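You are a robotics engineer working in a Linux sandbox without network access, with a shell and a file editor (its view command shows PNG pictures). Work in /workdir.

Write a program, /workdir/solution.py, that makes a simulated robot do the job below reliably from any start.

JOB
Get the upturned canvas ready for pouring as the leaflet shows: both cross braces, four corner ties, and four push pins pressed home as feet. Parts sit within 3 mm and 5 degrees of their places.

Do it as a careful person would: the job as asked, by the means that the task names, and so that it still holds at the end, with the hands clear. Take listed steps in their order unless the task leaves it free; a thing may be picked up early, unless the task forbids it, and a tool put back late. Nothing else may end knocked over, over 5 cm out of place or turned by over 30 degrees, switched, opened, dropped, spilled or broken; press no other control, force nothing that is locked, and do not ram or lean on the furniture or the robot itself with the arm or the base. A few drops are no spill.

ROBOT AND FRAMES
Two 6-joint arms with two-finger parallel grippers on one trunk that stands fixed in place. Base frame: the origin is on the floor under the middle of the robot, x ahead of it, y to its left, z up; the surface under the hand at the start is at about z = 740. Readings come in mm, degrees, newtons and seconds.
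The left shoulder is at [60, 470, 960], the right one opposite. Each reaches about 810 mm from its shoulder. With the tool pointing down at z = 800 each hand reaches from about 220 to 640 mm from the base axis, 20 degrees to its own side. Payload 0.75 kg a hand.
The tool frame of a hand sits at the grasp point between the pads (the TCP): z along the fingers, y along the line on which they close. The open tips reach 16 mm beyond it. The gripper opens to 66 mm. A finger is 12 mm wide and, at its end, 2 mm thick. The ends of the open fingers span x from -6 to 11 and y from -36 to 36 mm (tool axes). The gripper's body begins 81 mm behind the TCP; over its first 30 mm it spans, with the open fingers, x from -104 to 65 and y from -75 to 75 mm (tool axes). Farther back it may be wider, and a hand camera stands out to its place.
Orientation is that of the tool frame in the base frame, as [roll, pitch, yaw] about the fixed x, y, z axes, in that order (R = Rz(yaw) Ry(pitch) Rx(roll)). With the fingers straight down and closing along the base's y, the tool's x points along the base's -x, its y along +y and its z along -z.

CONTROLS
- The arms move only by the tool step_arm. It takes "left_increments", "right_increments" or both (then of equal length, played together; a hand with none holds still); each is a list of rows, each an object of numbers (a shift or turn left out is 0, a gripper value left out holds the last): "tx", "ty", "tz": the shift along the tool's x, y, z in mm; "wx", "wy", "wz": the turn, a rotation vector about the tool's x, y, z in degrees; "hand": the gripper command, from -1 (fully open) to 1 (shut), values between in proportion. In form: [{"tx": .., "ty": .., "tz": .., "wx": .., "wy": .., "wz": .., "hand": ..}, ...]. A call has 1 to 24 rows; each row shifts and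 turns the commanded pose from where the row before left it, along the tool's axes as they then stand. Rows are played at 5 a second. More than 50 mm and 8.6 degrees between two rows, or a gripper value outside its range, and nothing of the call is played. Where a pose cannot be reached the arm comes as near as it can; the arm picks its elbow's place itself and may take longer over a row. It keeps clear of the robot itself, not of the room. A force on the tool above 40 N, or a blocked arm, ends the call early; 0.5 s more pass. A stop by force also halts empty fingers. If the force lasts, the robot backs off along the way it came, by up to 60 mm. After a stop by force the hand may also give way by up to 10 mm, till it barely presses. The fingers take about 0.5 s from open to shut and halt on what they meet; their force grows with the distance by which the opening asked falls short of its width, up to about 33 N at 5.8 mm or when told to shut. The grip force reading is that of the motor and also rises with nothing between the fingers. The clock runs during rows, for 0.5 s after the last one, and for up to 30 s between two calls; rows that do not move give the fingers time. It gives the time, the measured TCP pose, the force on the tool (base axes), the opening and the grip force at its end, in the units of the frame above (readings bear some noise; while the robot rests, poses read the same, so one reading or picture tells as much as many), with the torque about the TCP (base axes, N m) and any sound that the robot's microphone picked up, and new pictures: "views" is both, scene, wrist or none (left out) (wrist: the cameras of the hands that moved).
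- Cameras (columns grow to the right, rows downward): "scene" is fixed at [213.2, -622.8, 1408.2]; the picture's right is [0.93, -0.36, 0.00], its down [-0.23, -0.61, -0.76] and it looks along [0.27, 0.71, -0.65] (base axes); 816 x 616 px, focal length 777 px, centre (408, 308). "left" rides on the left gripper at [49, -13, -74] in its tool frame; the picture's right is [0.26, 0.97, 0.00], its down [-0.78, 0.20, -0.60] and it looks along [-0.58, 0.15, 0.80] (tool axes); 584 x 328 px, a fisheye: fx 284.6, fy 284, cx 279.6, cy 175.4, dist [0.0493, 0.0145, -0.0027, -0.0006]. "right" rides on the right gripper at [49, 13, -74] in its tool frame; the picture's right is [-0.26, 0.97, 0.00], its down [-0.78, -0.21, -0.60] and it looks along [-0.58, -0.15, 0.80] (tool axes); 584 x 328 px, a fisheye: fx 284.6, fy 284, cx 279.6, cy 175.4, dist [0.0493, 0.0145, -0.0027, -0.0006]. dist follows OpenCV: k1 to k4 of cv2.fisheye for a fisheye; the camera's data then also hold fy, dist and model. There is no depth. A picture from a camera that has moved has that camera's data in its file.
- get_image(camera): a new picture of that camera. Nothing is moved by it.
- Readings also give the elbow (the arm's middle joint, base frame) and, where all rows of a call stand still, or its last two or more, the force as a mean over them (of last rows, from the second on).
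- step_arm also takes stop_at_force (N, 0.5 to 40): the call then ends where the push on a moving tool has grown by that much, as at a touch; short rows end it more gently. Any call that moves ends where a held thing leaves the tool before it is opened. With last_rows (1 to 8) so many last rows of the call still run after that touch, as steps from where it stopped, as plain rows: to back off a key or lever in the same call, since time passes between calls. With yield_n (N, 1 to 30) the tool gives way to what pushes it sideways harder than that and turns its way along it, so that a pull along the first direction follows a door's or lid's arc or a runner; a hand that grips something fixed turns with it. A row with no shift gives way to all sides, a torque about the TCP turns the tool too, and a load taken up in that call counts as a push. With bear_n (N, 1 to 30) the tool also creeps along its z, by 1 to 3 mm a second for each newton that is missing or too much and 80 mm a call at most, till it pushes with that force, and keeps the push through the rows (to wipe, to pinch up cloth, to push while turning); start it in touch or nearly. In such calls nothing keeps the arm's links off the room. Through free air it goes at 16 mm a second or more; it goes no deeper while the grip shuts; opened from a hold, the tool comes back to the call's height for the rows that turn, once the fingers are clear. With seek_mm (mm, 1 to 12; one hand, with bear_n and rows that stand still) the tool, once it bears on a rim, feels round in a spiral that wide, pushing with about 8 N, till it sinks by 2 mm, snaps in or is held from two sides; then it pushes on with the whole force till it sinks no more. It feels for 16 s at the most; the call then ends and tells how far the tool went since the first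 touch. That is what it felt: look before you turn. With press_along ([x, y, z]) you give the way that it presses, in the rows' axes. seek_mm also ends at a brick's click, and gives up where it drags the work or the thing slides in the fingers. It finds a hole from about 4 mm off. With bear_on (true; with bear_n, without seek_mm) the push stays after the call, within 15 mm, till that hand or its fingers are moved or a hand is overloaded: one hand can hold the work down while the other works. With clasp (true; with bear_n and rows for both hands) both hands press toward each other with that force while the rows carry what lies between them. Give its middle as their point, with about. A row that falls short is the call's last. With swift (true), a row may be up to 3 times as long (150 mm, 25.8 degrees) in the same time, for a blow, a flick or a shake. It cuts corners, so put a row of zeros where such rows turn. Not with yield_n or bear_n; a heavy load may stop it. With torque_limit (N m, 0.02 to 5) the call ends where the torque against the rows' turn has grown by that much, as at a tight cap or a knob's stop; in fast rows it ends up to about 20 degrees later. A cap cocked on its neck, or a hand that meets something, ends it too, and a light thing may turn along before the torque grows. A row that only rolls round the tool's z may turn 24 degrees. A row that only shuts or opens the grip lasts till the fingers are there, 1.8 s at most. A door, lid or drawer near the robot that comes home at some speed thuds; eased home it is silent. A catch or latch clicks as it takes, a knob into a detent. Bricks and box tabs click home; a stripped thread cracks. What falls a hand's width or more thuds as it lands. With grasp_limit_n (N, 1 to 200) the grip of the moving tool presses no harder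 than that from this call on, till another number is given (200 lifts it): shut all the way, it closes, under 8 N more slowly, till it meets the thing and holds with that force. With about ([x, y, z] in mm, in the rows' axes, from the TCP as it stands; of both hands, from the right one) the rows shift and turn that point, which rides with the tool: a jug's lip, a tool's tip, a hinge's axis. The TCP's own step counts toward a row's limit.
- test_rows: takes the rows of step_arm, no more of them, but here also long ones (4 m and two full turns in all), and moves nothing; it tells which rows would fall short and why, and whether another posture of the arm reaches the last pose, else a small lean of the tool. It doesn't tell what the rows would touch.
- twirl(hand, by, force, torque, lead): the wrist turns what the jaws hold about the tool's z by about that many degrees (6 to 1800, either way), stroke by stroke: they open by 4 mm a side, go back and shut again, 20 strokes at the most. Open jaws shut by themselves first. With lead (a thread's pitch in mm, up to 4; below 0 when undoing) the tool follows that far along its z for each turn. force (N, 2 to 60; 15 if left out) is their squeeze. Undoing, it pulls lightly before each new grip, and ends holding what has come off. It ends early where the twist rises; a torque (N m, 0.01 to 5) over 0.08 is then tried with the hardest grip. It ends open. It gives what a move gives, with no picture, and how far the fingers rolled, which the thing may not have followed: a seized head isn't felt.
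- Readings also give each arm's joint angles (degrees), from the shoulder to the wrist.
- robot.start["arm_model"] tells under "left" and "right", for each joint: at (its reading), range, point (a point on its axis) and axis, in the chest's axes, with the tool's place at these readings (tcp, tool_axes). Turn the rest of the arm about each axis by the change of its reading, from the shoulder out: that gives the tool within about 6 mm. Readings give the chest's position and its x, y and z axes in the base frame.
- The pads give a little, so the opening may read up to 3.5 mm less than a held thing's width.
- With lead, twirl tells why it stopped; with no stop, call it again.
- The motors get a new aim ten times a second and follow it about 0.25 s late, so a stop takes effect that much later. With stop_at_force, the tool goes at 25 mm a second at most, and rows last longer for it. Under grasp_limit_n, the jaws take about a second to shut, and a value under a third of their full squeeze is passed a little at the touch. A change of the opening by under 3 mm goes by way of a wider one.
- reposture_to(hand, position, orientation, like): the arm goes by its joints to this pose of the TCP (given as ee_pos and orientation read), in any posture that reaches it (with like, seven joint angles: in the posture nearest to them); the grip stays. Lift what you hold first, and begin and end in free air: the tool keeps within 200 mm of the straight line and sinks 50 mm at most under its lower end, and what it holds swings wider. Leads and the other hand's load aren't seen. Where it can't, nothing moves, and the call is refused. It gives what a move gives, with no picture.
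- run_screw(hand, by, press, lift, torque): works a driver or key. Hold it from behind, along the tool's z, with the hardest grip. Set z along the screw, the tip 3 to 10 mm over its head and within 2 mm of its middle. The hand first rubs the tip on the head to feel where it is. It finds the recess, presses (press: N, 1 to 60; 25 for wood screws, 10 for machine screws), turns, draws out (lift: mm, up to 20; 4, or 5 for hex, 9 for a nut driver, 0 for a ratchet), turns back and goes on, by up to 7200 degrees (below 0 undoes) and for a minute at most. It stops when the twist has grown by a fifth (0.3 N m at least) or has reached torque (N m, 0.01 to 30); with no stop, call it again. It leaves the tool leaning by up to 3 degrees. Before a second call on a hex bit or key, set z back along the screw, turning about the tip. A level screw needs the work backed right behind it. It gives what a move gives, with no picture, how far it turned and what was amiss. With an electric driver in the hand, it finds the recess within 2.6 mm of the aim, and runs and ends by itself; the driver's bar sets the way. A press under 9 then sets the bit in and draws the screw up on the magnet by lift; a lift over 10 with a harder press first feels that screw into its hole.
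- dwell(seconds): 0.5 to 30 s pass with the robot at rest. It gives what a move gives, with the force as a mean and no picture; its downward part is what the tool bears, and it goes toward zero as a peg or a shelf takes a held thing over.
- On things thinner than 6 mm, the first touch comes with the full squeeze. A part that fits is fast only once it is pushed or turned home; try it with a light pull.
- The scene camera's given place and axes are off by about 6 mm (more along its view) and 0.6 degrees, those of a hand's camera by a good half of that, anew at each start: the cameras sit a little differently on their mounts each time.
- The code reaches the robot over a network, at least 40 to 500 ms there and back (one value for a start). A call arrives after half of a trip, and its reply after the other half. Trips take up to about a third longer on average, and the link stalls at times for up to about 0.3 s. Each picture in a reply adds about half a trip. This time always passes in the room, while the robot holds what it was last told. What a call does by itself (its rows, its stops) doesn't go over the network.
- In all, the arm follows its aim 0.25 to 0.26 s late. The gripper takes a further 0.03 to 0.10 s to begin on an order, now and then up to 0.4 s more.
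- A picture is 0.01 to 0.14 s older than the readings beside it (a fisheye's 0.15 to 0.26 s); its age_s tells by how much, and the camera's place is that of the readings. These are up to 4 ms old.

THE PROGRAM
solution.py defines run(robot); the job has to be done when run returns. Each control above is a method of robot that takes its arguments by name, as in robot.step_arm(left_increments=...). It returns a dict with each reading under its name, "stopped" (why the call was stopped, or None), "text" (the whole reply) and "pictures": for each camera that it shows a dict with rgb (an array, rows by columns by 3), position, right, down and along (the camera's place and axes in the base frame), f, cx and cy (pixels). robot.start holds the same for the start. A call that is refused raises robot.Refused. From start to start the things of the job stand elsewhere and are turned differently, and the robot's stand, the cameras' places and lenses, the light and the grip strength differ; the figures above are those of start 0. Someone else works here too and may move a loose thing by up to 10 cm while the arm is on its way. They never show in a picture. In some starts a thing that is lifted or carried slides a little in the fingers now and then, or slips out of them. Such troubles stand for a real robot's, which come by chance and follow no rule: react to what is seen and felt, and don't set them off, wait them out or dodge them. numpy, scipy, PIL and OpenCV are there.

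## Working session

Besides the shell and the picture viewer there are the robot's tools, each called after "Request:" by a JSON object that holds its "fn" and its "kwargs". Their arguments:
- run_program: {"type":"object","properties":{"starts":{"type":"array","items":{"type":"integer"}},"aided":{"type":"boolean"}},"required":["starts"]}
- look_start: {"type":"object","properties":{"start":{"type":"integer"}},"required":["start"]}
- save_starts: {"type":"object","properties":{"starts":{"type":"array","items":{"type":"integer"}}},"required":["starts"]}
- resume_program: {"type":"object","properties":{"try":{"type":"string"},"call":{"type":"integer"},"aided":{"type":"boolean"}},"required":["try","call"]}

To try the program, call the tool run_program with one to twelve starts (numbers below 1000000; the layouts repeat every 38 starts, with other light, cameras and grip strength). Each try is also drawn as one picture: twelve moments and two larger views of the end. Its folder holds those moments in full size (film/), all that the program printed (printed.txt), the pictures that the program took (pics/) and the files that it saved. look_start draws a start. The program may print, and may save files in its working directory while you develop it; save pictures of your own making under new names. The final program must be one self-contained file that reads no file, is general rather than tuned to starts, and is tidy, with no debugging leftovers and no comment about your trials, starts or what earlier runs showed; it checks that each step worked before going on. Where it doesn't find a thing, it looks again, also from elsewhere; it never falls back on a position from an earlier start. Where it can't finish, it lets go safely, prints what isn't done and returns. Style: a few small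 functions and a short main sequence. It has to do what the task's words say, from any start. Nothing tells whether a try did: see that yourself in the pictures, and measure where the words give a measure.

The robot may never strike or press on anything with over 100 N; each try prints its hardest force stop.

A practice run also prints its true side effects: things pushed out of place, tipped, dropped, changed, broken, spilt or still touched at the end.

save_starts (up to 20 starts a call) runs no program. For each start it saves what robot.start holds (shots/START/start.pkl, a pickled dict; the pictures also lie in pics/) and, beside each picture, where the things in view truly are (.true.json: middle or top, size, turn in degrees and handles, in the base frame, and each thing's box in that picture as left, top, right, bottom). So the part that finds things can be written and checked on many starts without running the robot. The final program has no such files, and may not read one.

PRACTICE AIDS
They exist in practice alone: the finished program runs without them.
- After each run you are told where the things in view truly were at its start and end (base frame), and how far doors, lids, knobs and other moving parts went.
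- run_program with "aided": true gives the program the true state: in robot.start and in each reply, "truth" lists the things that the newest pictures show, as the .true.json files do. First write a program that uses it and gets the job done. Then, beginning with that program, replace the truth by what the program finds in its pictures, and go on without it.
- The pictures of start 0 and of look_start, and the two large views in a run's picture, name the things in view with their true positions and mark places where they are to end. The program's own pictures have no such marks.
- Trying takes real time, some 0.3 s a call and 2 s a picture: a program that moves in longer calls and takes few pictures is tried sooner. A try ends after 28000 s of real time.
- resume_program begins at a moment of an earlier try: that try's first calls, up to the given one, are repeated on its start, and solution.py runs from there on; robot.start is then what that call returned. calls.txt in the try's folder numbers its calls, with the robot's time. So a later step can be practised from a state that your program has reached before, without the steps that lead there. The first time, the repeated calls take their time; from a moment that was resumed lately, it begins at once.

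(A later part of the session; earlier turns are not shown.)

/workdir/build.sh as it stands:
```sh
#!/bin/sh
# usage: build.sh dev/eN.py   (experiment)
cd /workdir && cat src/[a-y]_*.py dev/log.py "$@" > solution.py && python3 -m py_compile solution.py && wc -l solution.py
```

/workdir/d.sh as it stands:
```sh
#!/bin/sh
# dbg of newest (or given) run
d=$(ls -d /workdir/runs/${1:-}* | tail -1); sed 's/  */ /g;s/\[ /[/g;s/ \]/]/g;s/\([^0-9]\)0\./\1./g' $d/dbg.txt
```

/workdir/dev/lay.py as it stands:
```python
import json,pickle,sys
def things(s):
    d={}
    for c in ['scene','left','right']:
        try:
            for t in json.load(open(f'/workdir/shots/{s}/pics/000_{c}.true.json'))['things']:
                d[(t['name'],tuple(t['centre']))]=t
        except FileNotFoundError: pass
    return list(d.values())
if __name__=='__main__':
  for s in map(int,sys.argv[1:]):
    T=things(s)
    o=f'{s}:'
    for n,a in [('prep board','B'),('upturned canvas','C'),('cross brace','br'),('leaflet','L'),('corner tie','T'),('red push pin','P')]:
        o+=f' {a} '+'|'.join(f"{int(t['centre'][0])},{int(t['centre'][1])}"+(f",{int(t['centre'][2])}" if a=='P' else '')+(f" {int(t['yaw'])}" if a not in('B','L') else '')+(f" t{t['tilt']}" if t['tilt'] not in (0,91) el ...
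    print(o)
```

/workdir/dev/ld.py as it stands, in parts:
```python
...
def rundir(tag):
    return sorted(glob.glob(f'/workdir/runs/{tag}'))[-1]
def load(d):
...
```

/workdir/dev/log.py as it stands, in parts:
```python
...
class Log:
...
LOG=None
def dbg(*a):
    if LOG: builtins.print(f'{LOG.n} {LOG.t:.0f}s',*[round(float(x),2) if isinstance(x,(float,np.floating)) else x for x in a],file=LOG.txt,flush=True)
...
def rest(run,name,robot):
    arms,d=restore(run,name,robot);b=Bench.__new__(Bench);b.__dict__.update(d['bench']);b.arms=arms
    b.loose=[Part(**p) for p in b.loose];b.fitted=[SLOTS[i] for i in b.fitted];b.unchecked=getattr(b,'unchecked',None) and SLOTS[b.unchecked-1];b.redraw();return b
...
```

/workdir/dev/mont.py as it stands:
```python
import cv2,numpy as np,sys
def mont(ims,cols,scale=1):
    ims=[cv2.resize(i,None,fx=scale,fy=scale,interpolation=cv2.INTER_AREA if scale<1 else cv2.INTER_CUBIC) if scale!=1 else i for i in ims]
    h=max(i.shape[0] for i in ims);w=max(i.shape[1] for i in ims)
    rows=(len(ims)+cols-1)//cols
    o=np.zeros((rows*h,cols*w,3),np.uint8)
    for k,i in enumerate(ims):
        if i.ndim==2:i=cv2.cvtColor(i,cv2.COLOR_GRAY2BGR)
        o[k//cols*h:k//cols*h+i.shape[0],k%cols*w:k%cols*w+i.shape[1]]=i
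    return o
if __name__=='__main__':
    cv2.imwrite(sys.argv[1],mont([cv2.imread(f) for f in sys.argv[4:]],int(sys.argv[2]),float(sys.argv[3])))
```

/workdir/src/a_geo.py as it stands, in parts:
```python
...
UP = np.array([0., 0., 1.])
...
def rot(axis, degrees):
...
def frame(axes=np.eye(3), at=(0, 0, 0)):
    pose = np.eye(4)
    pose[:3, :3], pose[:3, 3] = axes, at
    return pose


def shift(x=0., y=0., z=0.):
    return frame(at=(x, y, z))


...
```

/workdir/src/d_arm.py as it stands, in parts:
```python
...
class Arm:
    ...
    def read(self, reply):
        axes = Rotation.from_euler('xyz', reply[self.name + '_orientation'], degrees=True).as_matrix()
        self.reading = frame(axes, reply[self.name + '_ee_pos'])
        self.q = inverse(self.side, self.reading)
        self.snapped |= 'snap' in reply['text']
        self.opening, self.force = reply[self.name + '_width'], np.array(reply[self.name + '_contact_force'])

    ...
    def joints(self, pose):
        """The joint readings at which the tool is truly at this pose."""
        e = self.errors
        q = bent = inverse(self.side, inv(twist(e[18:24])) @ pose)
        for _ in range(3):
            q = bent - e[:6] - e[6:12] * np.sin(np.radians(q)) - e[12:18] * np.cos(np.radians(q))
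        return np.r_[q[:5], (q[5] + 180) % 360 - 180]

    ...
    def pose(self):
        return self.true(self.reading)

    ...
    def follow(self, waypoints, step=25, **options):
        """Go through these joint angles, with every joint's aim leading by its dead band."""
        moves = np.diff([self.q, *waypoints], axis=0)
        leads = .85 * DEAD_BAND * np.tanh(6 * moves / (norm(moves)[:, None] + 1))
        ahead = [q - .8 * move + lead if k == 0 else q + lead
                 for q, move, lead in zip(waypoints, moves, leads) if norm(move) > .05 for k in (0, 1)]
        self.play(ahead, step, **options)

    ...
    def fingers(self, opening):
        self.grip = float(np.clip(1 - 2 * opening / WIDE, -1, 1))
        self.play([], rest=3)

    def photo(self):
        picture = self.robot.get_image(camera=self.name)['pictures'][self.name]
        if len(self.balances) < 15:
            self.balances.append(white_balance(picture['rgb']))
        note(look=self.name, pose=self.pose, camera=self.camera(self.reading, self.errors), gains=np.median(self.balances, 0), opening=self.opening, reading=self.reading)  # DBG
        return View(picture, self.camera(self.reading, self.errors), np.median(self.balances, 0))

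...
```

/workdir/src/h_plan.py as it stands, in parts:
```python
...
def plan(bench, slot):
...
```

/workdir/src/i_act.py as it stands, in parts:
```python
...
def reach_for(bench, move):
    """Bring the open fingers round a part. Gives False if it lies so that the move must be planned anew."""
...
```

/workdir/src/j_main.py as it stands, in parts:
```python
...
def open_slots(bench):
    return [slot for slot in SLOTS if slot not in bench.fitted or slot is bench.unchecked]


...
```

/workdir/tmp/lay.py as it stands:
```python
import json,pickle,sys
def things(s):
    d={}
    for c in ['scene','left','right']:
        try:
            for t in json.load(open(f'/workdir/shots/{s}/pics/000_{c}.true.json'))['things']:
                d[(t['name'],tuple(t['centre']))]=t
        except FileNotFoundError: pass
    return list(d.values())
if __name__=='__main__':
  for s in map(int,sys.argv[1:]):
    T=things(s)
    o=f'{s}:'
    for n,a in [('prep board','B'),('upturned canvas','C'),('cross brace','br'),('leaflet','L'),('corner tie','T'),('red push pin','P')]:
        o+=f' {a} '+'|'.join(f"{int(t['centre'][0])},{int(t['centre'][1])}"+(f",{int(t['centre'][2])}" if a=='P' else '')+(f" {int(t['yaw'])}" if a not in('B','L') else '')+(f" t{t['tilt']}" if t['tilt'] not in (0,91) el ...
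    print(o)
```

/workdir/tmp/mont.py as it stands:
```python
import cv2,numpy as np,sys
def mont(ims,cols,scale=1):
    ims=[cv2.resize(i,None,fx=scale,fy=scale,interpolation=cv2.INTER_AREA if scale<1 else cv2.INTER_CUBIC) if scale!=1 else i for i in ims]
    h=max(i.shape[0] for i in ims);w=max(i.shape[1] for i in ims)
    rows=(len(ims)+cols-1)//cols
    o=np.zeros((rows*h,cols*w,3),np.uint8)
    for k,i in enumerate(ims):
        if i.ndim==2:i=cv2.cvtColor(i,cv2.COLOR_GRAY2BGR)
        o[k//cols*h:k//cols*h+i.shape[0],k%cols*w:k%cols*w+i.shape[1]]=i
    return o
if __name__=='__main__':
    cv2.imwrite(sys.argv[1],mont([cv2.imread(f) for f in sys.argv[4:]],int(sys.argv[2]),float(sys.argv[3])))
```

```bash
cd /workdir && ./d.sh 025_start19 | awk '$1>=385 && $1<=505' | grep -v -E "calshot| red | bar | lap " | cut -c1-190 | head -70; cat dev/ov.py dev/lib.py
```

```text
387 601s down [-.05 -.58 -.54 .05 .29 -.02] [-1. .4 2.5]
391 608s viewpoints right 2.34
391 608s cross right 772.0 [42.77 43.51 68.63 21.52 70.45 -20.14]
393 612s canvas 247 .88 [.23 .09 .39 .03 -.08 -.02]
393 612s cross right 772.0 [43.06 44.76 66.13 21.42 71.52 130.7]
395 617s canvas 148 .96 [-.25 -.07 .03 . -.05 .15]
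395 617s CHECK tie 258 .81 [-.03 -.44 .08 -1.02 -.04 -.02] TRUE [-.2 1.1 .5] t0
395 617s PLAN pin left True 2.28 [478.72 241.78 770.58] [530.68 105.69 778.88] 50.48 50.01
395 617s viewpoints left 23.16
395 617s cross right 772.0 [20.61 -21.71 131.27 .87 68.1 -7.29]
396 624s cross left 772.0 [-18.86 39.95 80.47 -19.68 64.78 18.04]
398 627s cross left 812.0 [-40.52 23.3 106.65 39.5 40.8 165.87]
401 636s pin [478.04 241.53 771.33] [-.04 -. 1.] [1. .72] 138 [1.5 1.1]
401 636s PLAN pin left True 1.86 [478.04 241.53 771.33] [530.68 105.69 778.88] 17.56 20.07
401 636s cross left 804.0 [-25.08 46.64 65.23 -6.35 83.55 -29.08]
404 646s sight pin 60 1.0 [.18 .32 -.6 .09 -.16 4.75]
406 648s sight pin 60 1.0 [-.22 -.18 .09 -.45 .11 .01]
412 654s at [-.03 -.61 -.47 .14] [-2.2 1.6 1.1]
413 656s shut 16.5 18
415 658s held 16.3 56 .93 [.07 -.24 -.08 1.27 -.29 .]
415 658s firm 16.3 20.48
415 658s stand [-30. .] 38.18 16.8
415 658s cross left 772.0 [-45.43 43.3 70.55 21.11 53.79 122.72]
418 665s held 12.1 56 .8 [.75 .2 -4.19 -1.55 9.09 .04]
418 665s canvas 11 .05 [-.8 -2. .42 -.06 .05 -.88]
418 665s cross left 772.0 [-26.9 42.6 75.8 -2.49 69.39 -30.98]
421 672s held 12.3 59 .7 [3.62 .26 -1.78 1.3 13.99 -.04]
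435 690s TROUBLE the canvas is no longer where it was seen
438 695s cross left 772.0 [-51.16 43.76 47.83 1.96 88.24 -2.8]
440 697s cross left 772.0 [-21.17 -21.08 130.68 2.12 70.4 1.91]
441 701s cross right 772.0 [47.25 45.39 60.13 -16.35 55.05 9.]
443 704s cross right 772.0 [41.14 26.71 90.31 -15.57 54.23 52.59]
445 707s cross right 772.0 [51.92 13.08 109.76 -12.76 57.76 10.1]
447 710s cross right 772.0 [66.07 27.47 85.33 -11.98 66.41 -87.79]
449 714s cross right 772.0 [20.61 -21.71 131.27 .87 68.1 -7.29]
450 718s cross left 772.0 [-51.46 25.8 89.2 -10.85 67.45 37.74]
452 721s cross left 772.0 [-33.78 7.15 116.79 -11.9 58.52 -41.42]
454 725s cross left 772.0 [-26.32 20.08 98.18 -14.08 54.27 -90.79]
456 728s cross left 772.0 [-10.09 26.67 91.5 -16.39 50.42 44.13]
458 732s cross left 772.0 [-29.83 39.01 69.33 -14.98 53.95 -51.93]
460 735s cross left 772.0 [-41.97 31.32 80.44 -13.01 60.41 -23.21]
462 738s board .71 [426. .] .5
462 738s leaflet .59 [582.91 11.37 740.]
462 738s pin [475.42 242.13 773.46] [.01 -. 1.] [1. .9] 299 [1.49 1.37]
462 738s pin [555.09 281.82 747.78] [-.2 .98 -.04] [.95 .93] 247 [1.65 1.43]
462 738s pin [315.69 -76.92 753.99] [.99 .14 .] [.84 .82] 157 [1.99 1.22]
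462 738s pin [281.21 303.28 747.4] [.95 .29 -.04] [.91 .79] 171 [1.77 1.19]
462 738s PLAN pin left True 1.86 [475.42 242.13 773.46] [527.82 105.5 778.5] 20.23 20.0
462 738s viewpoints left 21.55
462 738s cross left 796.0 [-18.95 38.3 81.1 -19.5 65.75 17.69]
464 750s cross left 812.0 [-40.76 22.86 107.4 39.73 40.59 165.49]
467 758s pin [475.71 241.89 773.49] [. -. 1.] [1. .67] 144 [1.5 1.01]
467 758s PLAN pin left True 1.86 [475.71 241.89 773.49] [527.82 105.5 778.5] 20.08 20.0
467 758s cross left 804.0 [-33.71 47.42 64.3 12.6 85.41 27.68]
470 767s sight pin 60 1.0 [-.39 -.1 -.46 -.53 .09 2.56]
472 769s sight pin 60 1.0 [.24 . .05 -.07 -.01 -.]
478 776s at [-.69 .26 .9 -.1] [-.9 1.1 .9]
479 777s shut 16.5 18
481 779s held 16.5 59 .95 [.03 -.15 1.4 1.16 -.12 -.]
481 779s firm 16.5 20.42
481 779s stand [. 30.] 32.78 6.05
481 779s cross left 772.0 [-29.5 45.67 66.71 -17.95 57.39 -113.62]
483 785s held 12.1 44 .73 [4.04 .32 -8.28 -.96 -2.09 -.01]
483 785s canvas 9 .05 [-1.07 . .37 . .02 -.35]
483 785s cross left 780.0 [-33.95 49.73 62.93 13.59 86.78 27.25]
486 792s held 12.1 48 .89 [4.77 .76 -3.28 2.81 -10.61 -.01]
503 812s TROUBLE the canvas is no longer where it was seen
from lib import *
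import sys
def fitsof(d):
    o={}
    for e in load(d):
        if 'fit' in e:o.setdefault(e['n'],[]).append((e['kind'],e['fit']))
        if 'study' in e:o.setdefault(e['n'],[]).append(('pin',e['study']))
    return o
def draw(v,F,k=2):
    im=cv2.resize(v.bgr,None,fx=k,fy=k,interpolation=cv2.INTER_CUBIC)
    for kind,P in F:
        if kind=='pin':drawpin(v,P,im,k=k);continue
        E=canvas_edges(v,P) if kind=='canvas' else bar_edges(kind,v,P)
        _,_,off,seen=find_edges(v,P,E,2)
        for u,o,s in zip(v.project(apply(P,E[:,:3])),off,seen):
            if s:cv2.circle(im,tuple((((u+.5)*k-.5)*16).astype(int).tolist()),14,((0,255,0) if kind!='canvas' else (255,120,0)) if abs(o)<1.2 else (255,0,255),-1,cv2.LINE_AA,4)
    return im
if __name__=='__main__':
    d=rundir(sys.argv[1]);F=fitsof(d);B=looks(d);ims=[]
    box=[int(x) for x in sys.argv[4].split(',')] if len(sys.argv)>4 else [100,0,470,280];k=float(sys.argv[5]) if len(sys.argv)>5 else 2
    for n in map(int,sys.argv[2].split(',')):
        b=min(B,key=lambda b:abs(b['n']-abs(n)));im=draw(mkview(b),F.get(b['n'],[]) if n>0 else [],k)[int(box[1]*k):int(box[3]*k),int(box[0]*k):int(box[2]*k)].copy();cv2.putText(im,str(b['n']),(5,20),0,.6,(0,255,255),2);ims.append(im)
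    cv2.imwrite('/workdir/tmp/a.jpg',mont(ims,int(sys.argv[3]) if len(sys.argv)>3 else 2))
import glob
exec(''.join(open(f).read() for f in sorted(glob.glob('/workdir/src/[a-z]_*.py')))+open('/workdir/dev/log.py').read())
from ld import *
from mont import mont
def looks(d):
    L=load(d);o=[]
    for i,b in enumerate(L):
        if 'look' in b:
            a=next(e for e in L[i::-1] if 'r' in e and b['look'] in e['r']['pictures'])
            b=dict(b);b['e']=a;o.append(b)
    return o
def mkview(b,margin=6):
    p=pic(b['e'],b['look']);v=View(p,b['camera'],b['gains']).past_fingers(b['pose'],b['opening'],margin);v.bgr=p['rgb'][...,::-1].copy();v.tool=b['pose'];v.n=b['n'];return v
def crop(v,P,r,k,im=None):
    u=v.project(np.array(P,float));im=v.bgr if im is None else im
    return cv2.resize(cv2.getRectSubPix(im,(2*r,2*r),(float(u[0]),float(u[1]))),None,fx=k,fy=k,interpolation=cv2.INTER_CUBIC)
def drawpin(v,pose,im,col=(0,255,0),k=1,o=(0,0)):
    ax=unit(np.cross(pose[:3,2],pose[:3,3]-v.camera[:3,3]))
    for s in (-1,1):
        P=pose[:3,3]+PIN_PROFILE[:,:1]*pose[:3,2]+s*PIN_PROFILE[:,1:]*ax
        cv2.polylines(im,[(((v.project(P)-o+.5)*k-.5)*16).astype('i4')],False,col,1,cv2.LINE_AA,4)
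    cv2.circle(im,tuple((((v.project(apply(pose,NEEDLE_TIP))-o+.5)*k-.5)).astype(int).tolist()),2,col,-1)
def pincrop(v,poses,P,mm=36,size=200):
    r=int(mm*285/norm(v.camera[:3,3]-P));k=size/(2*r);im=crop(v,P,r,k);o=v.project(np.array(P,float))-r+.5
    for p in poses:drawpin(v,p,im,k=k,o=o)
    return im
```

```bash
cd /workdir/dev && python3 ov.py 025_start19 406,415,418,421 2 0,0,584,328 1.5 && cat ld.py && cat > hold.py <<'E'
from lib import *
import sys,re
for d in sorted(glob.glob('/workdir/runs/0[12]*_start*')):
    try:L=open(d+'/dbg.txt').read().split('\n')
    except Exception: continue
    E=None
    for i,l in enumerate(L):
        m=re.match(r'(\d+) \d+s PLAN pin (\w+) (\w+) \S+ \[([^\]]*)\]',l)
        if m and 768<float(m.group(4).split()[2])<775:
            for j in range(i+1,min(i+12,len(L))):
                if ' PLAN ' in L[j]:break
                if ' shut ' in L[j]:
                    n=int(L[j].split()[0]);E=E or load(d);h=m.group(2)
                    R=[e for e in E if 'r' in e and n<=e['n']<=n+3 and e['name']=='step_arm']
                    print(d[-11:],n,np.array(m.group(4).split(),float).round(),l.split()[-2],[(e['r'][h+'_width'],e['r'][h+'_contact_force'],round(e['r'][h+'_ee_pos'][2])) for e in R[:2]], 'BAD' if any('TROUBLE' in x for x in L[j:j+14]) else '')
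                    break
E
python3 hold.py
```

```text
import pickle,cv2,glob,os
def rundir(tag):
    return sorted(glob.glob(f'/workdir/runs/{tag}'))[-1]
def load(d):
    out=[]
    with open(d+'/log.pkl','rb') as f:
        while True:
            try: out.append(pickle.load(f))
            except (EOFError,pickle.UnpicklingError): break
    for c in ['left','right','scene']:
        fs=sorted(glob.glob(f'{d}/pics/*_{c}.png'),key=lambda f:int(os.path.basename(f).split('_')[0]))
        es=[e for e in out if 'r' in e and c in e['r']['pictures']]
        if len(fs)!=len(es): print('pic mismatch',c,len(fs),len(es))
        for e,f in zip(es,fs): e['r']['pictures'][c]['file']=f
    return out
def pic(e,c):
    p=dict(e['r']['pictures'][c]);p['rgb']=cv2.imread(p['file'])[...,::-1].copy();return p
024_start13 729 [303.  51. 773.] 46.45 [(12.7, [-2.7, 2.2, 2.6], 794), (12.7, [2.4, -2.5, -2.2], 824)] 
024_start16 400 [422. 289. 772.] 35.31 [(16.4, [-2.4, 1.7, 1.7], 785), (16.4, [1.7, -2.1, -1.5], 814)] 
024_start18 701 [274.  23. 773.] 47.18 [(16.6, [-0.8, -0.1, 2.5], 784), (16.6, [1.5, -2.0, -2.2], 811)] 
024_start23 452 [460. 203. 770.] 39.78 [(12.3, [-3.1, 4.0, 5.1], 776), (12.3, [3.2, -3.0, -3.1], 804)] 
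024_start25 598 [ 570. -142.  773.] 43.01 [(13.1, [-1.6, -1.1, 0.8], 787), (13.1, [3.2, 3.6, -2.8], 815)] 
024_start33 361 [409. 249. 771.] 34.61 [(12.5, [-1.4, -0.9, 6.8], 773), (12.5, [2.0, -2.1, -2.4], 801)] 
024_start33 431 [352.   4. 772.] 49.98 [(16.4, [-1.9, -1.4, 2.4], 781), (16.4, [1.3, 2.7, -3.5], 809)] 
024_start33 699 [343.  65. 773.] 43.44 [(11.2, [0.1, 0.6, 2.4], 786), (11.1, [2.3, -3.1, -3.7], 814)] 
024_start33 877 [353. -97. 773.] 40.63 [(13.2, [-2.6, 2.8, 0.9], 796), (13.2, [1.9, -3.0, -2.8], 824)] 
024_start34 984 [527.   7. 772.] 42.1 [(12.9, [-0.5, -3.3, 2.6], 784), (12.9, [2.5, 4.8, -2.5], 806)] 
/024_start7 437 [355.   2. 772.] 49.96 [(12.8, [-0.4, -0.6, 1.8], 789), (12.8, [0.6, 2.2, -3.6], 818)] 
/024_start7 516 [ 533. -105.  772.] 22.7 [(11.3, [-3.5, -1.0, 1.3], 780), (11.3, [2.3, 1.1, -1.7], 806)] 
/024_start7 647 [540. -86. 773.] 52.01 [(16.5, [1.4, 0.7, 1.6], 786), (16.5, [6.6, 2.2, -2.8], 812)] 
/024_start7 1062 [329.  85. 774.] 53.66 [(12.5, [-0.7, 1.5, 12.3], 789), (12.5, [1.4, -5.3, -3.2], 810)] 
025_start11 327 [377. 249. 770.] 50.21 [(12.8, [-1.2, 0.7, 1.5], 773), (12.8, [2.4, -3.8, -12.3], 797)] BAD
025_start12 319 [345. 199. 770.] 49.8 [(12.3, [-1.7, 0.7, 4.0], 774), (12.1, [1.3, -5.7, -10.3], 795)] BAD
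025_start12 883 [380. 102. 774.] 49.46 [(16.1, [-0.4, -0.5, 2.0], 773), (15.8, [2.3, -6.7, -10.2], 793)] 
025_start12 912 [381. 103. 774.] 49.14 [(11.7, [-3.1, 2.9, 5.0], 782), (11.7, [5.1, -5.9, -9.8], 803)] 
025_start12 953 [382. 102. 772.] 49.79 [(12.5, [-1.9, 2.2, 6.5], 775), (12.5, [2.2, -5.6, -9.8], 791)] BAD
025_start14 564 [376.  14. 773.] 39.94 [(11.8, [0.0, -0.5, 0.8], 784), (11.8, [0.4, 1.1, -2.0], 810)] 
025_start14 661 [374.  13. 773.] 41.24 [(13.2, [-0.6, -2.4, 1.3], 778), (13.2, [0.1, 2.4, -2.8], 803)] 
025_start15 531 [313.  14. 772.] 40.0 [(12.0, [0.0, -1.2, 2.5], 785), (12.0, [-0.1, 1.3, -1.9], 808)] 
025_start17 399 [453. 198. 771.] 49.74 [(12.6, [-0.7, -0.7, 2.3], 769), (12.2, [1.8, -2.3, -2.6], 799)] BAD
025_start17 460 [453. 197. 771.] 49.61 [(12.9, [0.6, -1.0, 1.5], 771), (12.9, [0.9, -1.2, -2.7], 798)] 
025_start19 413 [478. 242. 771.] 17.56 [(16.5, [-2.1, 0.1, 3.0], 774), (16.3, [2.9, -4.0, -9.1], 791)] BAD
025_start19 479 [476. 242. 773.] 20.08 [(16.5, [0.1, -2.7, 6.0], 776), (16.5, [2.1, -2.0, -8.9], 791)] BAD
025_start19 546 [476. 249. 774.] 20.57 [(16.1, [-2.1, 1.0, 3.3], 779), (12.3, [2.9, -4.2, -10.2], 799)] 
025_start19 585 [481. 248. 773.] 20.66 [(16.3, [-1.6, 0.0, -0.2], 772), (16.1, [1.7, -1.1, -9.5], 786)] BAD
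025_start19 655 [481. 250. 774.] 20.0 [(16.5, [-2.7, 0.4, 3.8], 775), (16.5, [1.0, -1.8, -9.3], 793)] BAD
025_start19 719 [485. 252. 772.] 12.03 [(16.5, [-1.1, 1.1, 5.3], 776), (16.5, [2.5, -3.0, -9.4], 795)] BAD
025_start19 782 [486. 253. 773.] 20.24 [(16.3, [-0.6, 0.5, 1.7], 779), (16.3, [0.6, -2.9, -9.1], 793)] BAD
025_start22 1025 [320. -24. 773.] 40.01 [(13.2, [-0.3, 0.4, 1.7], 788), (13.2, [2.5, 3.8, -1.0], 814)] 
025_start31 414 [506. 251. 771.] 49.94 [(12.8, [-1.5, 2.0, 4.4], 770), (12.8, [3.2, -4.2, -11.0], 788)] BAD
025_start31 464 [421. 186. 772.] 46.49 [(12.8, [-2.5, 0.9, 3.2], 784), (12.6, [5.5, -4.0, -9.3], 803)] BAD
025_start31 530 [429. 187. 772.] 8.56 [(16.1, [-2.6, 0.8, 2.0], 778), (16.1, [1.0, -1.8, -8.9], 793)] BAD
025_start31 597 [440. 186. 771.] 49.96 [(12.9, [-2.5, 2.9, 6.3], 771), (12.8, [2.6, -3.9, -2.7], 798)] 
025_start33 544 [410. 248. 770.] 49.95 [(12.7, [-1.8, 1.6, 6.7], 776), (12.6, [1.8, -2.4, -3.2], 804)] 
/025_start6 454 [330.   5. 772.] 40.0 [(13.3, [-1.2, -2.7, 3.5], 784), (13.3, [1.4, 5.0, -2.0], 812)] 
/025_start6 543 [332.   4. 774.] 39.78 [(11.9, [-0.5, -4.0, 2.2], 783), (11.5, [0.6, 4.2, -2.1], 807)] 
/025_start6 574 [333.   4. 773.] 1.9 [(10.8, [-1.0, -3.7, 0.5], 783), (10.8, [-0.6, 1.2, -1.6], 809)] 
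/025_start6 748 [330.   4. 772.] 40.04 [(12.6, [-1.5, -2.0, 1.4], 784), (12.6, [1.4, 3.0, -2.5], 809)] 
/025_start9 655 [353.   4. 772.] 40.05 [(12.9, [-0.5, -1.1, 0.5], 789), (12.9, [2.0, 5.6, -1.7], 816)] 
```

View /workdir/tmp/a.jpg

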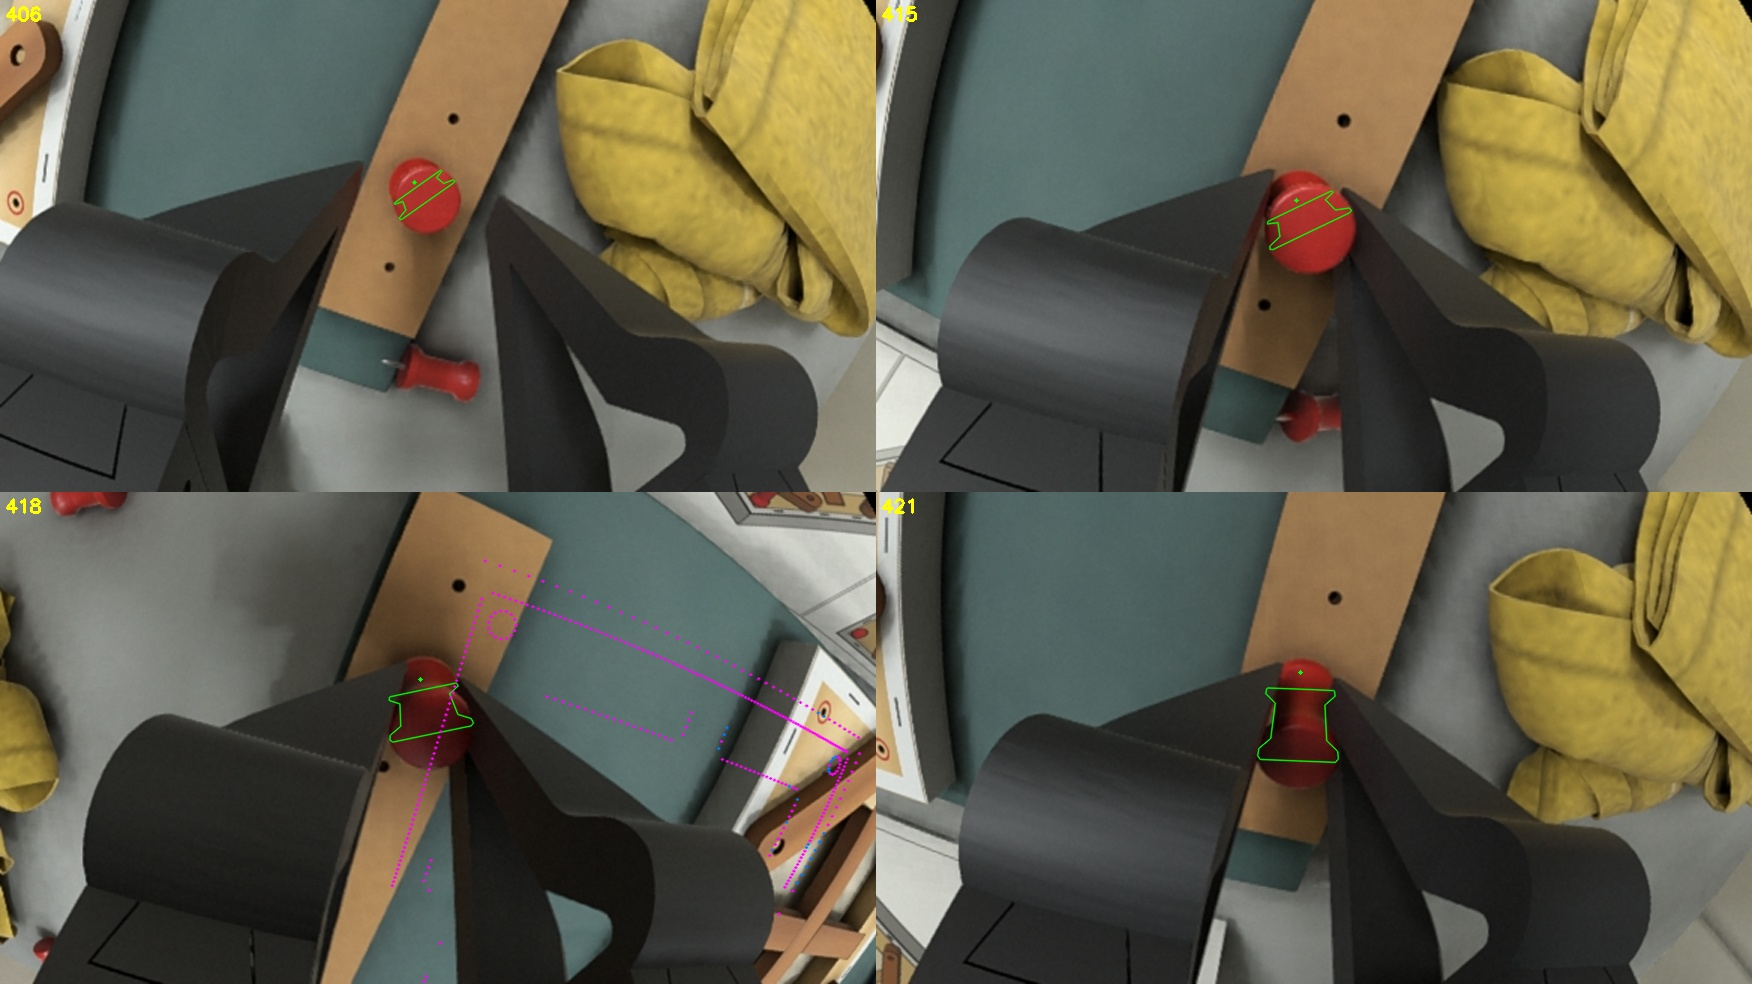

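```bash
cd /workdir && python3 tmp/lay.py $(seq 0 37) | python3 -c "
import sys,re
for l in sys.stdin:
    n=l.split(':')[0];B=re.search(r'B (\S+),(\S+)',l);P=re.findall(r'(-?\d+),(-?\d+),(\d+) (-?\d+)',l.split(' P ')[1])
    o=[(int(x)-int(B.group(1)),int(y)-int(B.group(2)),z) for x,y,z,_ in P if int(z)>756] if B else P
    if o:print(n,B and B.groups(),o)
"; cd dev; python3 - <<'E'
from lib import *
for run,a,b in (('025_start11',325,356),('025_start31',595,604),('025_start12',950,972)):
    print(run)
    for e in load(rundir(run)):
        if 'r' in e and a<=e['n']<=b:
            r=e['r'];T=[(t['name'][:6],t['centre'],t.get('tilt')) for t in r.get('truth') or [] if ('pin' in t['name'] and t['centre'][2]>760) or 'board' in t['name']]
            print(e['n'],e['name'][:4],r.get('left_ee_pos'),r.get('left_contact_force'),r.get('left_width'),T if e['name']=='get_image' else '')
E
```

```text
3 ('385', '-48') [(132, 33, '758')]
4 ('435', '2') [(-78, 244, '767')]
5 ('435', '2') [(151, 233, '759')]
11 ('435', '2') [(-62, 246, '767')]
12 ('385', '-48') [(-38, 246, '767')]
14 ('435', '2') [(111, 250, '758')]
16 ('435', '52') [(-26, 244, '767')]
17 ('485', '-48') [(-26, 244, '767')]
19 ('435', '2') [(50, 242, '767')]
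21 ('485', '-48') [(34, 246, '767')]
23 ('485', '-48') [(-26, 244, '767')]
26 ('485', '-48') [(-78, 244, '767')]
28 ('435', '2') [(142, 226, '757')]
31 ('435', '2') [(71, 246, '767')]
32 ('435', '2') [(84, 239, '767'), (-110, 236, '758')]
33 ('435', '2') [(-26, 244, '767'), (-111, 238, '758')]
34 ('435', '102') [(127, 30, '759')]
36 ('435', '-48') [(89, 235, '767')]
37 ('485', '-48') [(-127, 91, '759'), (-26, 244, '767')]
025_start11
325 step [360.2, 250.5, 773.1] [-0.9, 1.0, 2.2] 33.1 
326 step [361.2, 251.2, 773.4] [-0.2, 0.7, 2.5] 33.1 
327 step [361.4, 251.6, 773.3] [-1.2, 0.7, 1.5] 12.8 
328 step [360.4, 250.0, 796.9] [2.4, -3.8, -12.3] 12.8 
329 get_ None None None [('red pu', [373.0, 246.0, 791.0], 1), ('prep b', [435.0, 1.0, 761.0], 3), ('pink p', [425.0, -665.0, 772.0], 0)]
330 step [372.4, 266.5, 812.5] [-2.4, 2.6, 0.3] 11.3 
331 step [503.0, 164.7, 833.0] [-2.3, 1.2, 2.1] 11.3 
332 get_ None None None [('red pu', [500.0, 153.0, 822.0], 18), ('prep b', [452.0, 35.0, 750.0], 0)]
333 step [352.1, 313.1, 840.4] [2.5, -3.0, -0.8] 11.3 
334 step [363.9, 255.6, 793.7] [-1.4, 1.0, 3.2] 11.3 
335 get_ None None None [('red pu', [378.0, 250.0, 789.0], 0), ('prep b', [452.0, 35.0, 750.0], 0), ('pink p', [425.0, -665.0, 772.0], 0)]
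336 step [357.7, 245.7, 797.0] [1.0, -1.6, -3.1] 11.3 
337 step [362.0, 252.8, 792.9] [-0.7, 0.4, -2.7] 11.3 
338 step [364.4, 255.3, 790.4] [-0.7, 1.3, 1.9] 11.3 
339 step [363.4, 255.1, 788.8] [0.3, 1.1, 0.1] 11.3 
340 step [361.4, 253.6, 789.0] [-0.7, 1.9, 0.4] 11.3 
341 step [362.3, 251.1, 786.4] [-1.0, 1.5, 2.2] 11.3 
342 step [361.3, 251.0, 780.7] [-1.3, 0.7, 2.3] 11.3 
343 step [362.1, 251.6, 777.8] [-1.8, 1.0, 5.1] 11.3 
344 step [362.7, 250.7, 777.3] [-1.6, 1.0, 7.0] 11.3 
345 step [363.1, 250.3, 776.2] [-1.9, 0.2, 7.8] 11.3 
346 step [361.8, 249.6, 773.3] [0.8, -0.9, 2.7] 11.3 
347 step [361.9, 249.6, 773.7] [1.1, -2.6, 1.4] 11.3 
348 step [361.1, 249.4, 773.8] [2.1, -4.3, 0.4] 11.3 
349 step [360.4, 249.9, 773.7] [1.1, -2.8, -0.8] 11.3 
350 step [360.1, 250.0, 774.0] [2.8, -6.5, -3.1] 11.3 
351 step [360.6, 250.2, 773.7] [-1.3, -1.0, -1.2] 11.3 
352 step [362.1, 250.8, 774.0] [0.9, -0.7, -1.9] 27.3 
353 step [365.0, 249.3, 805.8] [0.8, -2.3, -2.8] 27.3 
354 step [365.8, 250.3, 805.9] [0.8, -1.0, -0.3] 27.3 
355 step [365.8, 250.4, 805.9] [-0.2, -0.7, -0.3] 27.3 
356 step [368.0, 252.6, 857.0] [0.5, -1.5, -2.3] 27.3 
025_start31
595 step [426.6, 191.3, 770.9] [-1.2, 1.7, 2.6] 33.0 
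596 step [426.7, 191.8, 768.9] [-2.0, 2.6, 2.2] 33.0 
597 step [427.3, 191.7, 770.6] [-2.5, 2.9, 6.3] 12.9 
598 step [429.3, 189.3, 798.3] [2.6, -3.9, -2.7] 12.8 
599 get_ None None None [('red pu', [438.0, 182.0, 795.0], 1), ('prep b', [383.0, -67.0, 748.0], 0)]
600 step [417.0, 101.1, 821.4] [-4.7, 3.6, 0.7] 12.6 
601 step [476.3, 46.9, 834.5] [-2.1, 2.0, 1.4] 12.6 
602 get_ None None None [('red pu', [464.0, 35.0, 816.0], 1), ('prep b', [383.0, -67.0, 748.0], 0)]
603 step [476.5, 45.2, 820.9] [0.3, -1.1, 1.7] 12.6 
604 step [477.0, 47.7, 816.0] [-1.2, 0.4, 1.5] 12.6 
025_start12
950 step [373.3, 100.7, 775.2] [-0.1, 1.6, 2.5] 32.8 
951 step [373.1, 100.8, 772.7] [-0.8, 2.9, 2.1] 32.8 
952 step [373.1, 100.7, 772.6] [-0.9, 2.7, 2.6] 32.8 
953 step [373.5, 100.4, 774.6] [-1.9, 2.2, 6.5] 12.5 
954 step [371.2, 99.2, 791.4] [2.2, -5.6, -9.8] 12.5 
955 get_ None None None [('red pu', [378.0, 99.0, 786.0], 2), ('prep b', [419.0, -147.0, 757.0], 2), ('shippi', [520.0, -670.0, 815.0], 0)]
956 step [383.3, 65.8, 782.3] [-3.7, 2.2, -2.4] 12.3 
957 step [372.5, 99.5, 789.3] [0.4, -2.1, -5.2] 12.1 
958 get_ None None None [('red pu', [379.0, 99.0, 783.0], 7), ('prep b', [419.0, -148.0, 755.0], 1), ('shippi', [521.0, -672.0, 815.0], 0)]
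959 step [372.4, 102.1, 781.7] [0.8, -1.9, -5.7] 12.1 
960 step [372.6, 103.3, 777.3] [-3.5, 1.2, 0.6] 12.1 
961 step [373.7, 103.3, 777.5] [-5.4, 3.9, 5.5] 11.7 
962 step [374.2, 103.8, 777.6] [-5.4, 2.9, 8.3] 11.7 
963 step [375.1, 103.9, 777.9] [-6.9, 7.5, 12.7] 11.2 
964 step [376.0, 104.3, 779.3] [-8.8, 7.7, 16.8] 11.2 
965 step [379.0, 105.6, 778.6] [-7.3, 10.9, 16.9] 11.4 
966 step [384.0, 109.4, 775.6] [-5.9, 12.5, 20.2] 11.2 
967 step [384.8, 109.5, 776.7] [0.2, -2.6, -1.2] 11.2 
968 step [385.1, 110.6, 777.7] [-1.5, 3.1, 0.6] 27.3 
969 step [386.1, 109.7, 805.0] [1.5, -4.9, -2.9] 27.3 
970 step [386.1, 110.0, 805.2] [-0.3, -0.4, -1.1] 27.3 
971 step [385.9, 110.5, 805.6] [-0.3, 0.6, -0.5] 27.3 
972 step [386.1, 110.4, 853.6] [1.1, -4.3, -2.3] 27.3 
```

```bash
cd /workdir && ls runs/025_start12/ck_6_3* runs/025_start19/ck_6_4* runs/025_start11/ck_6_3* runs/025_start31/ck_6_4*; ls dev; cat > dev/e30.py <<'E'
def show(tag,arm):
    arm.photo()
    print(tag,arm.pose[:3,3].round(1),arm.force,arm.opening,[(t['name'][:6],t['centre'],t.get('tilt'),t.get('yaw')) for t in LOG.truth if ('pin' in t['name'] and t['centre'][2]>760) or 'board' in t['name']])
def run(robot):
    robot=Log(robot)
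    bench=rest('025_start12','6_308',robot)
    move=plan(bench,open_slots(bench)[0]);arm=move.arm
    print(reach_for(bench,move))
    arm.fingers(0);show('shut',arm)
    pin=move.part.pose;home=arm.pose
    for k,up in enumerate((6,8,10,12)):
        W=[arm.joints(shift(z=up)@shift(*pin[:3,3])@frame(rot('z',a))@shift(*-pin[:3,3])@home) for a in (0,5,10,15,10,5,0,-5,-10,-15,-10,-5,0)]
        arm.follow(W,15,touching=True);show(f'twist {up}',arm)
    for k,up in enumerate((10,12,14)):
        W=[arm.joints(shift(z=up)@shift(*pin[:3,3]-18*UP)@frame(rot('x',a)@rot('y',b))@shift(*-pin[:3,3]+18*UP)@home) for a,b in ((0,0),(6,0),(0,6),(-6,0),(0,-6),(6,0),(0,6),(-6,0),(0,-6),(0,0))]
        arm.follow(W,15,touching=True);show(f'rock {up}',arm)
E
./build.sh dev/e30.py
```

```text
runs/025_start11/ck_6_303.pkl
runs/025_start11/ck_6_314.pkl
runs/025_start11/ck_6_353.pkl
runs/025_start11/ck_6_380.pkl
runs/025_start11/ck_6_384.pkl
runs/025_start12/ck_6_301.pkl
runs/025_start12/ck_6_308.pkl
runs/025_start12/ck_6_322.pkl
runs/025_start12/ck_6_349.pkl
runs/025_start12/ck_6_354.pkl
runs/025_start12/ck_6_383.pkl
runs/025_start12/ck_6_388.pkl
runs/025_start19/ck_6_401.pkl
runs/025_start19/ck_6_435.pkl
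runs/025_start19/ck_6_462.pkl
runs/025_start19/ck_6_467.pkl
runs/025_start31/ck_6_403.pkl
runs/025_start31/ck_6_417.pkl
runs/025_start31/ck_6_444.pkl
runs/025_start31/ck_6_453.pkl
runs/025_start31/ck_6_487.pkl
bars.py
c1.py
c2.py
cal.pkl
e1.py
e10.py
e11.py
e12.py
e13.py
e2.py
e3.py
e4.py
e5.py
e6.py
e7.py
e8.py
e9.py
ed.py
hold.py
i1.py
jq.py
kin.py
lay.py
ld.py
lib.py
log.py
mont.py
ov.py
p1.py
pins.py
pins2.py
plot.py
sh.py
show2.py
st.py
sv.py
t1.py
t10.py
t11.py
t12.py
t13.py
t14.py
t15.py
t2.py
t3.py
t4.py
t5.py
t6.py
t7.py
t7b.py
t8.py
t9.py
tilt.py
tq.py
tq2.py
v0.py
why.py
x.py
1711 solution.py
```

Request:
{"fn": "resume_program", "kwargs": {"try": "025_start12", "call": 308, "aided": true}}

```text
start 12: the program crashed; ended at 513 s after 23 calls; force stops 0; side effects: none; picture: runs/026_start12/film.png
truly, at the start (base frame, mm): upturned canvas middle [385.0, -48.0, 759.0], turned -90.0 degrees; cross brace middle [385.0, 98.0, 751.0], turned 180.0 degrees; cross brace middle [385.0, 146.0, 751.0], turned 180.0 degrees; corner tie middle [273.0, -203.0, 750.0], turned -26.0 degrees; corner tie middle [359.0, -246.0, 750.0], turned -92.0 degrees; corner tie middle [411.0, -246.0, 750.0], turned -89.0 degrees; corner tie middle [463.0, -246.0, 750.0], turned -94.0 degrees; red push pin middle [263.0, 228.0, 749.0], turned -170.0 degrees; red push pin middle [527.0, 239.0, 749.0], turned -36.0 degrees; red push pin middle [347.0, 198.0, 767.0], turned 107.0 degrees; red push pin middle [557.0, 246.0, 749.0], turned 140.0 degrees; prep board middle [385.0, -48.0, 748.0], turned -90.0 degrees; yellow t-shirt middle [362.0, 330.0, 763.0], its own corners (two of the hem, then the upper outer ends) [[271.0, 339.0, 742.0], [320.0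, 261.0, 755.0], [387.0, 229.0, 751.0], [360.0, 437.0, 741.0]], the middle of its top edge [453.0, 266.0, 754.0], 24% lying open; leaflet middle [646.0, -33.0, 873.0], turned -92.0 degrees; purple t-shirt middle [349.0, -447.0, 761.0], its own corners (two of the hem, then the upper outer ends) [[306.0, -455.0, 745.0], [292.0, -428.0, 742.0], [335.0, -492.0, 741.0], [292.0, -374.0, 741.0]], the middle of its top edge [388.0, -458.0, 746.0], 27% lying open
truly, at the end (base frame, mm): upturned canvas middle [388.0, -42.0, 759.0], turned -91.0 degrees; cross brace middle [388.0, -42.0, 760.0], turned 89.0 degrees; cross brace middle [388.0, -43.0, 760.0], turned -1.0 degrees; corner tie middle [320.0, -107.0, 769.0], turned -46.0 degrees; corner tie middle [454.0, 22.0, 769.0], turned -46.0 degrees; corner tie middle [452.0, -109.0, 769.0], turned -136.0 degrees; corner tie middle [323.0, 24.0, 769.0], turned 44.0 degrees; red push pin middle [281.0, 237.0, 749.0], turned -178.0 degrees; red push pin middle [527.0, 239.0, 749.0], turned -36.0 degrees; red push pin middle [352.0, 204.0, 768.0], turned 111.0 degrees; red push pin middle [557.0, 246.0, 749.0], turned 140.0 degrees; yellow t-shirt middle [362.0, 330.0, 763.0], its own corners (two of the hem, then the upper outer ends) [[271.0, 339.0, 742.0], [320.0, 261.0, 755.0], [387.0, 229.0, 751.0], [360.0, 437.0, 741.0]], the middle of its top edge [453.0, 266.0, 754.0], 24% lying open; purple t-shirt middle [349.0, -447.0, 761.0], its own corners (two of the hem, then the upper outer ends) [[306.0, -455.0, 745.0], [292.0, -428.0, 742.0], [335.0, -492.0, 741.0], [292.0, -374.0, 741.0]], the middle of its top edge [388.0, -458.0, 746.0], 27% lying open; prep board middle [388.0, -43.0, 748.0], turned -91.0 degrees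; teal paint jar middle [300.0, -650.0, 772.0], turned -100.0 degrees; leaflet middle [646.0, -33.0, 873.0], turned -92.0 degrees
True
shut [336.7 191.7 773.5] [-0.5  1.2  2.1] 12.1 [('red pu', [344.0, 197.0, 767.0], 1, 107.0), ('prep b', [385.0, -48.0, 748.0], 0, -90.0)]
twist 6 [333.5 189.4 775.9] [-1.   1.8 -4.8] 11.2 [('red pu', [343.0, 197.0, 768.0], 3, 117.0), ('prep b', [384.0, -48.0, 749.0], 0, -90.0)]
twist 8 [333.4 190.5 777.2] [-0.7  2.8 -5.4] 11.2 [('red pu', [344.0, 199.0, 769.0], 3, 117.0), ('prep b', [385.0, -47.0, 749.0], 0, -90.0)]
twist 10 [332.9 191.1 779.3] [-0.6  1.9 -5. ] 11.0 [('red pu', [344.0, 200.0, 769.0], 3, 117.0), ('prep b', [384.0, -46.0, 749.0], 0, -90.0)]
Traceback (most recent call last):
  File "solution.py", line 1708, in run
    arm.follow(W,15,touching=True);show(f'twist {up}',arm)
    ~~~~~~~~~~^^^^^^^^^^^^^^^^^^^^
  File "solution.py", line 512, in follow
    self.play(ahead, step, **options)
    ~~~~~~~~~^^^^^^^^^^^^^^^^^^^^^^^^
  File "solution.py", line 500, in play
    raise Trouble(reply['stopped'])
<run_path>.Trouble: stopped in row 21 (left hand): the held thing left the tool; the commanded pose is now the measured one
```

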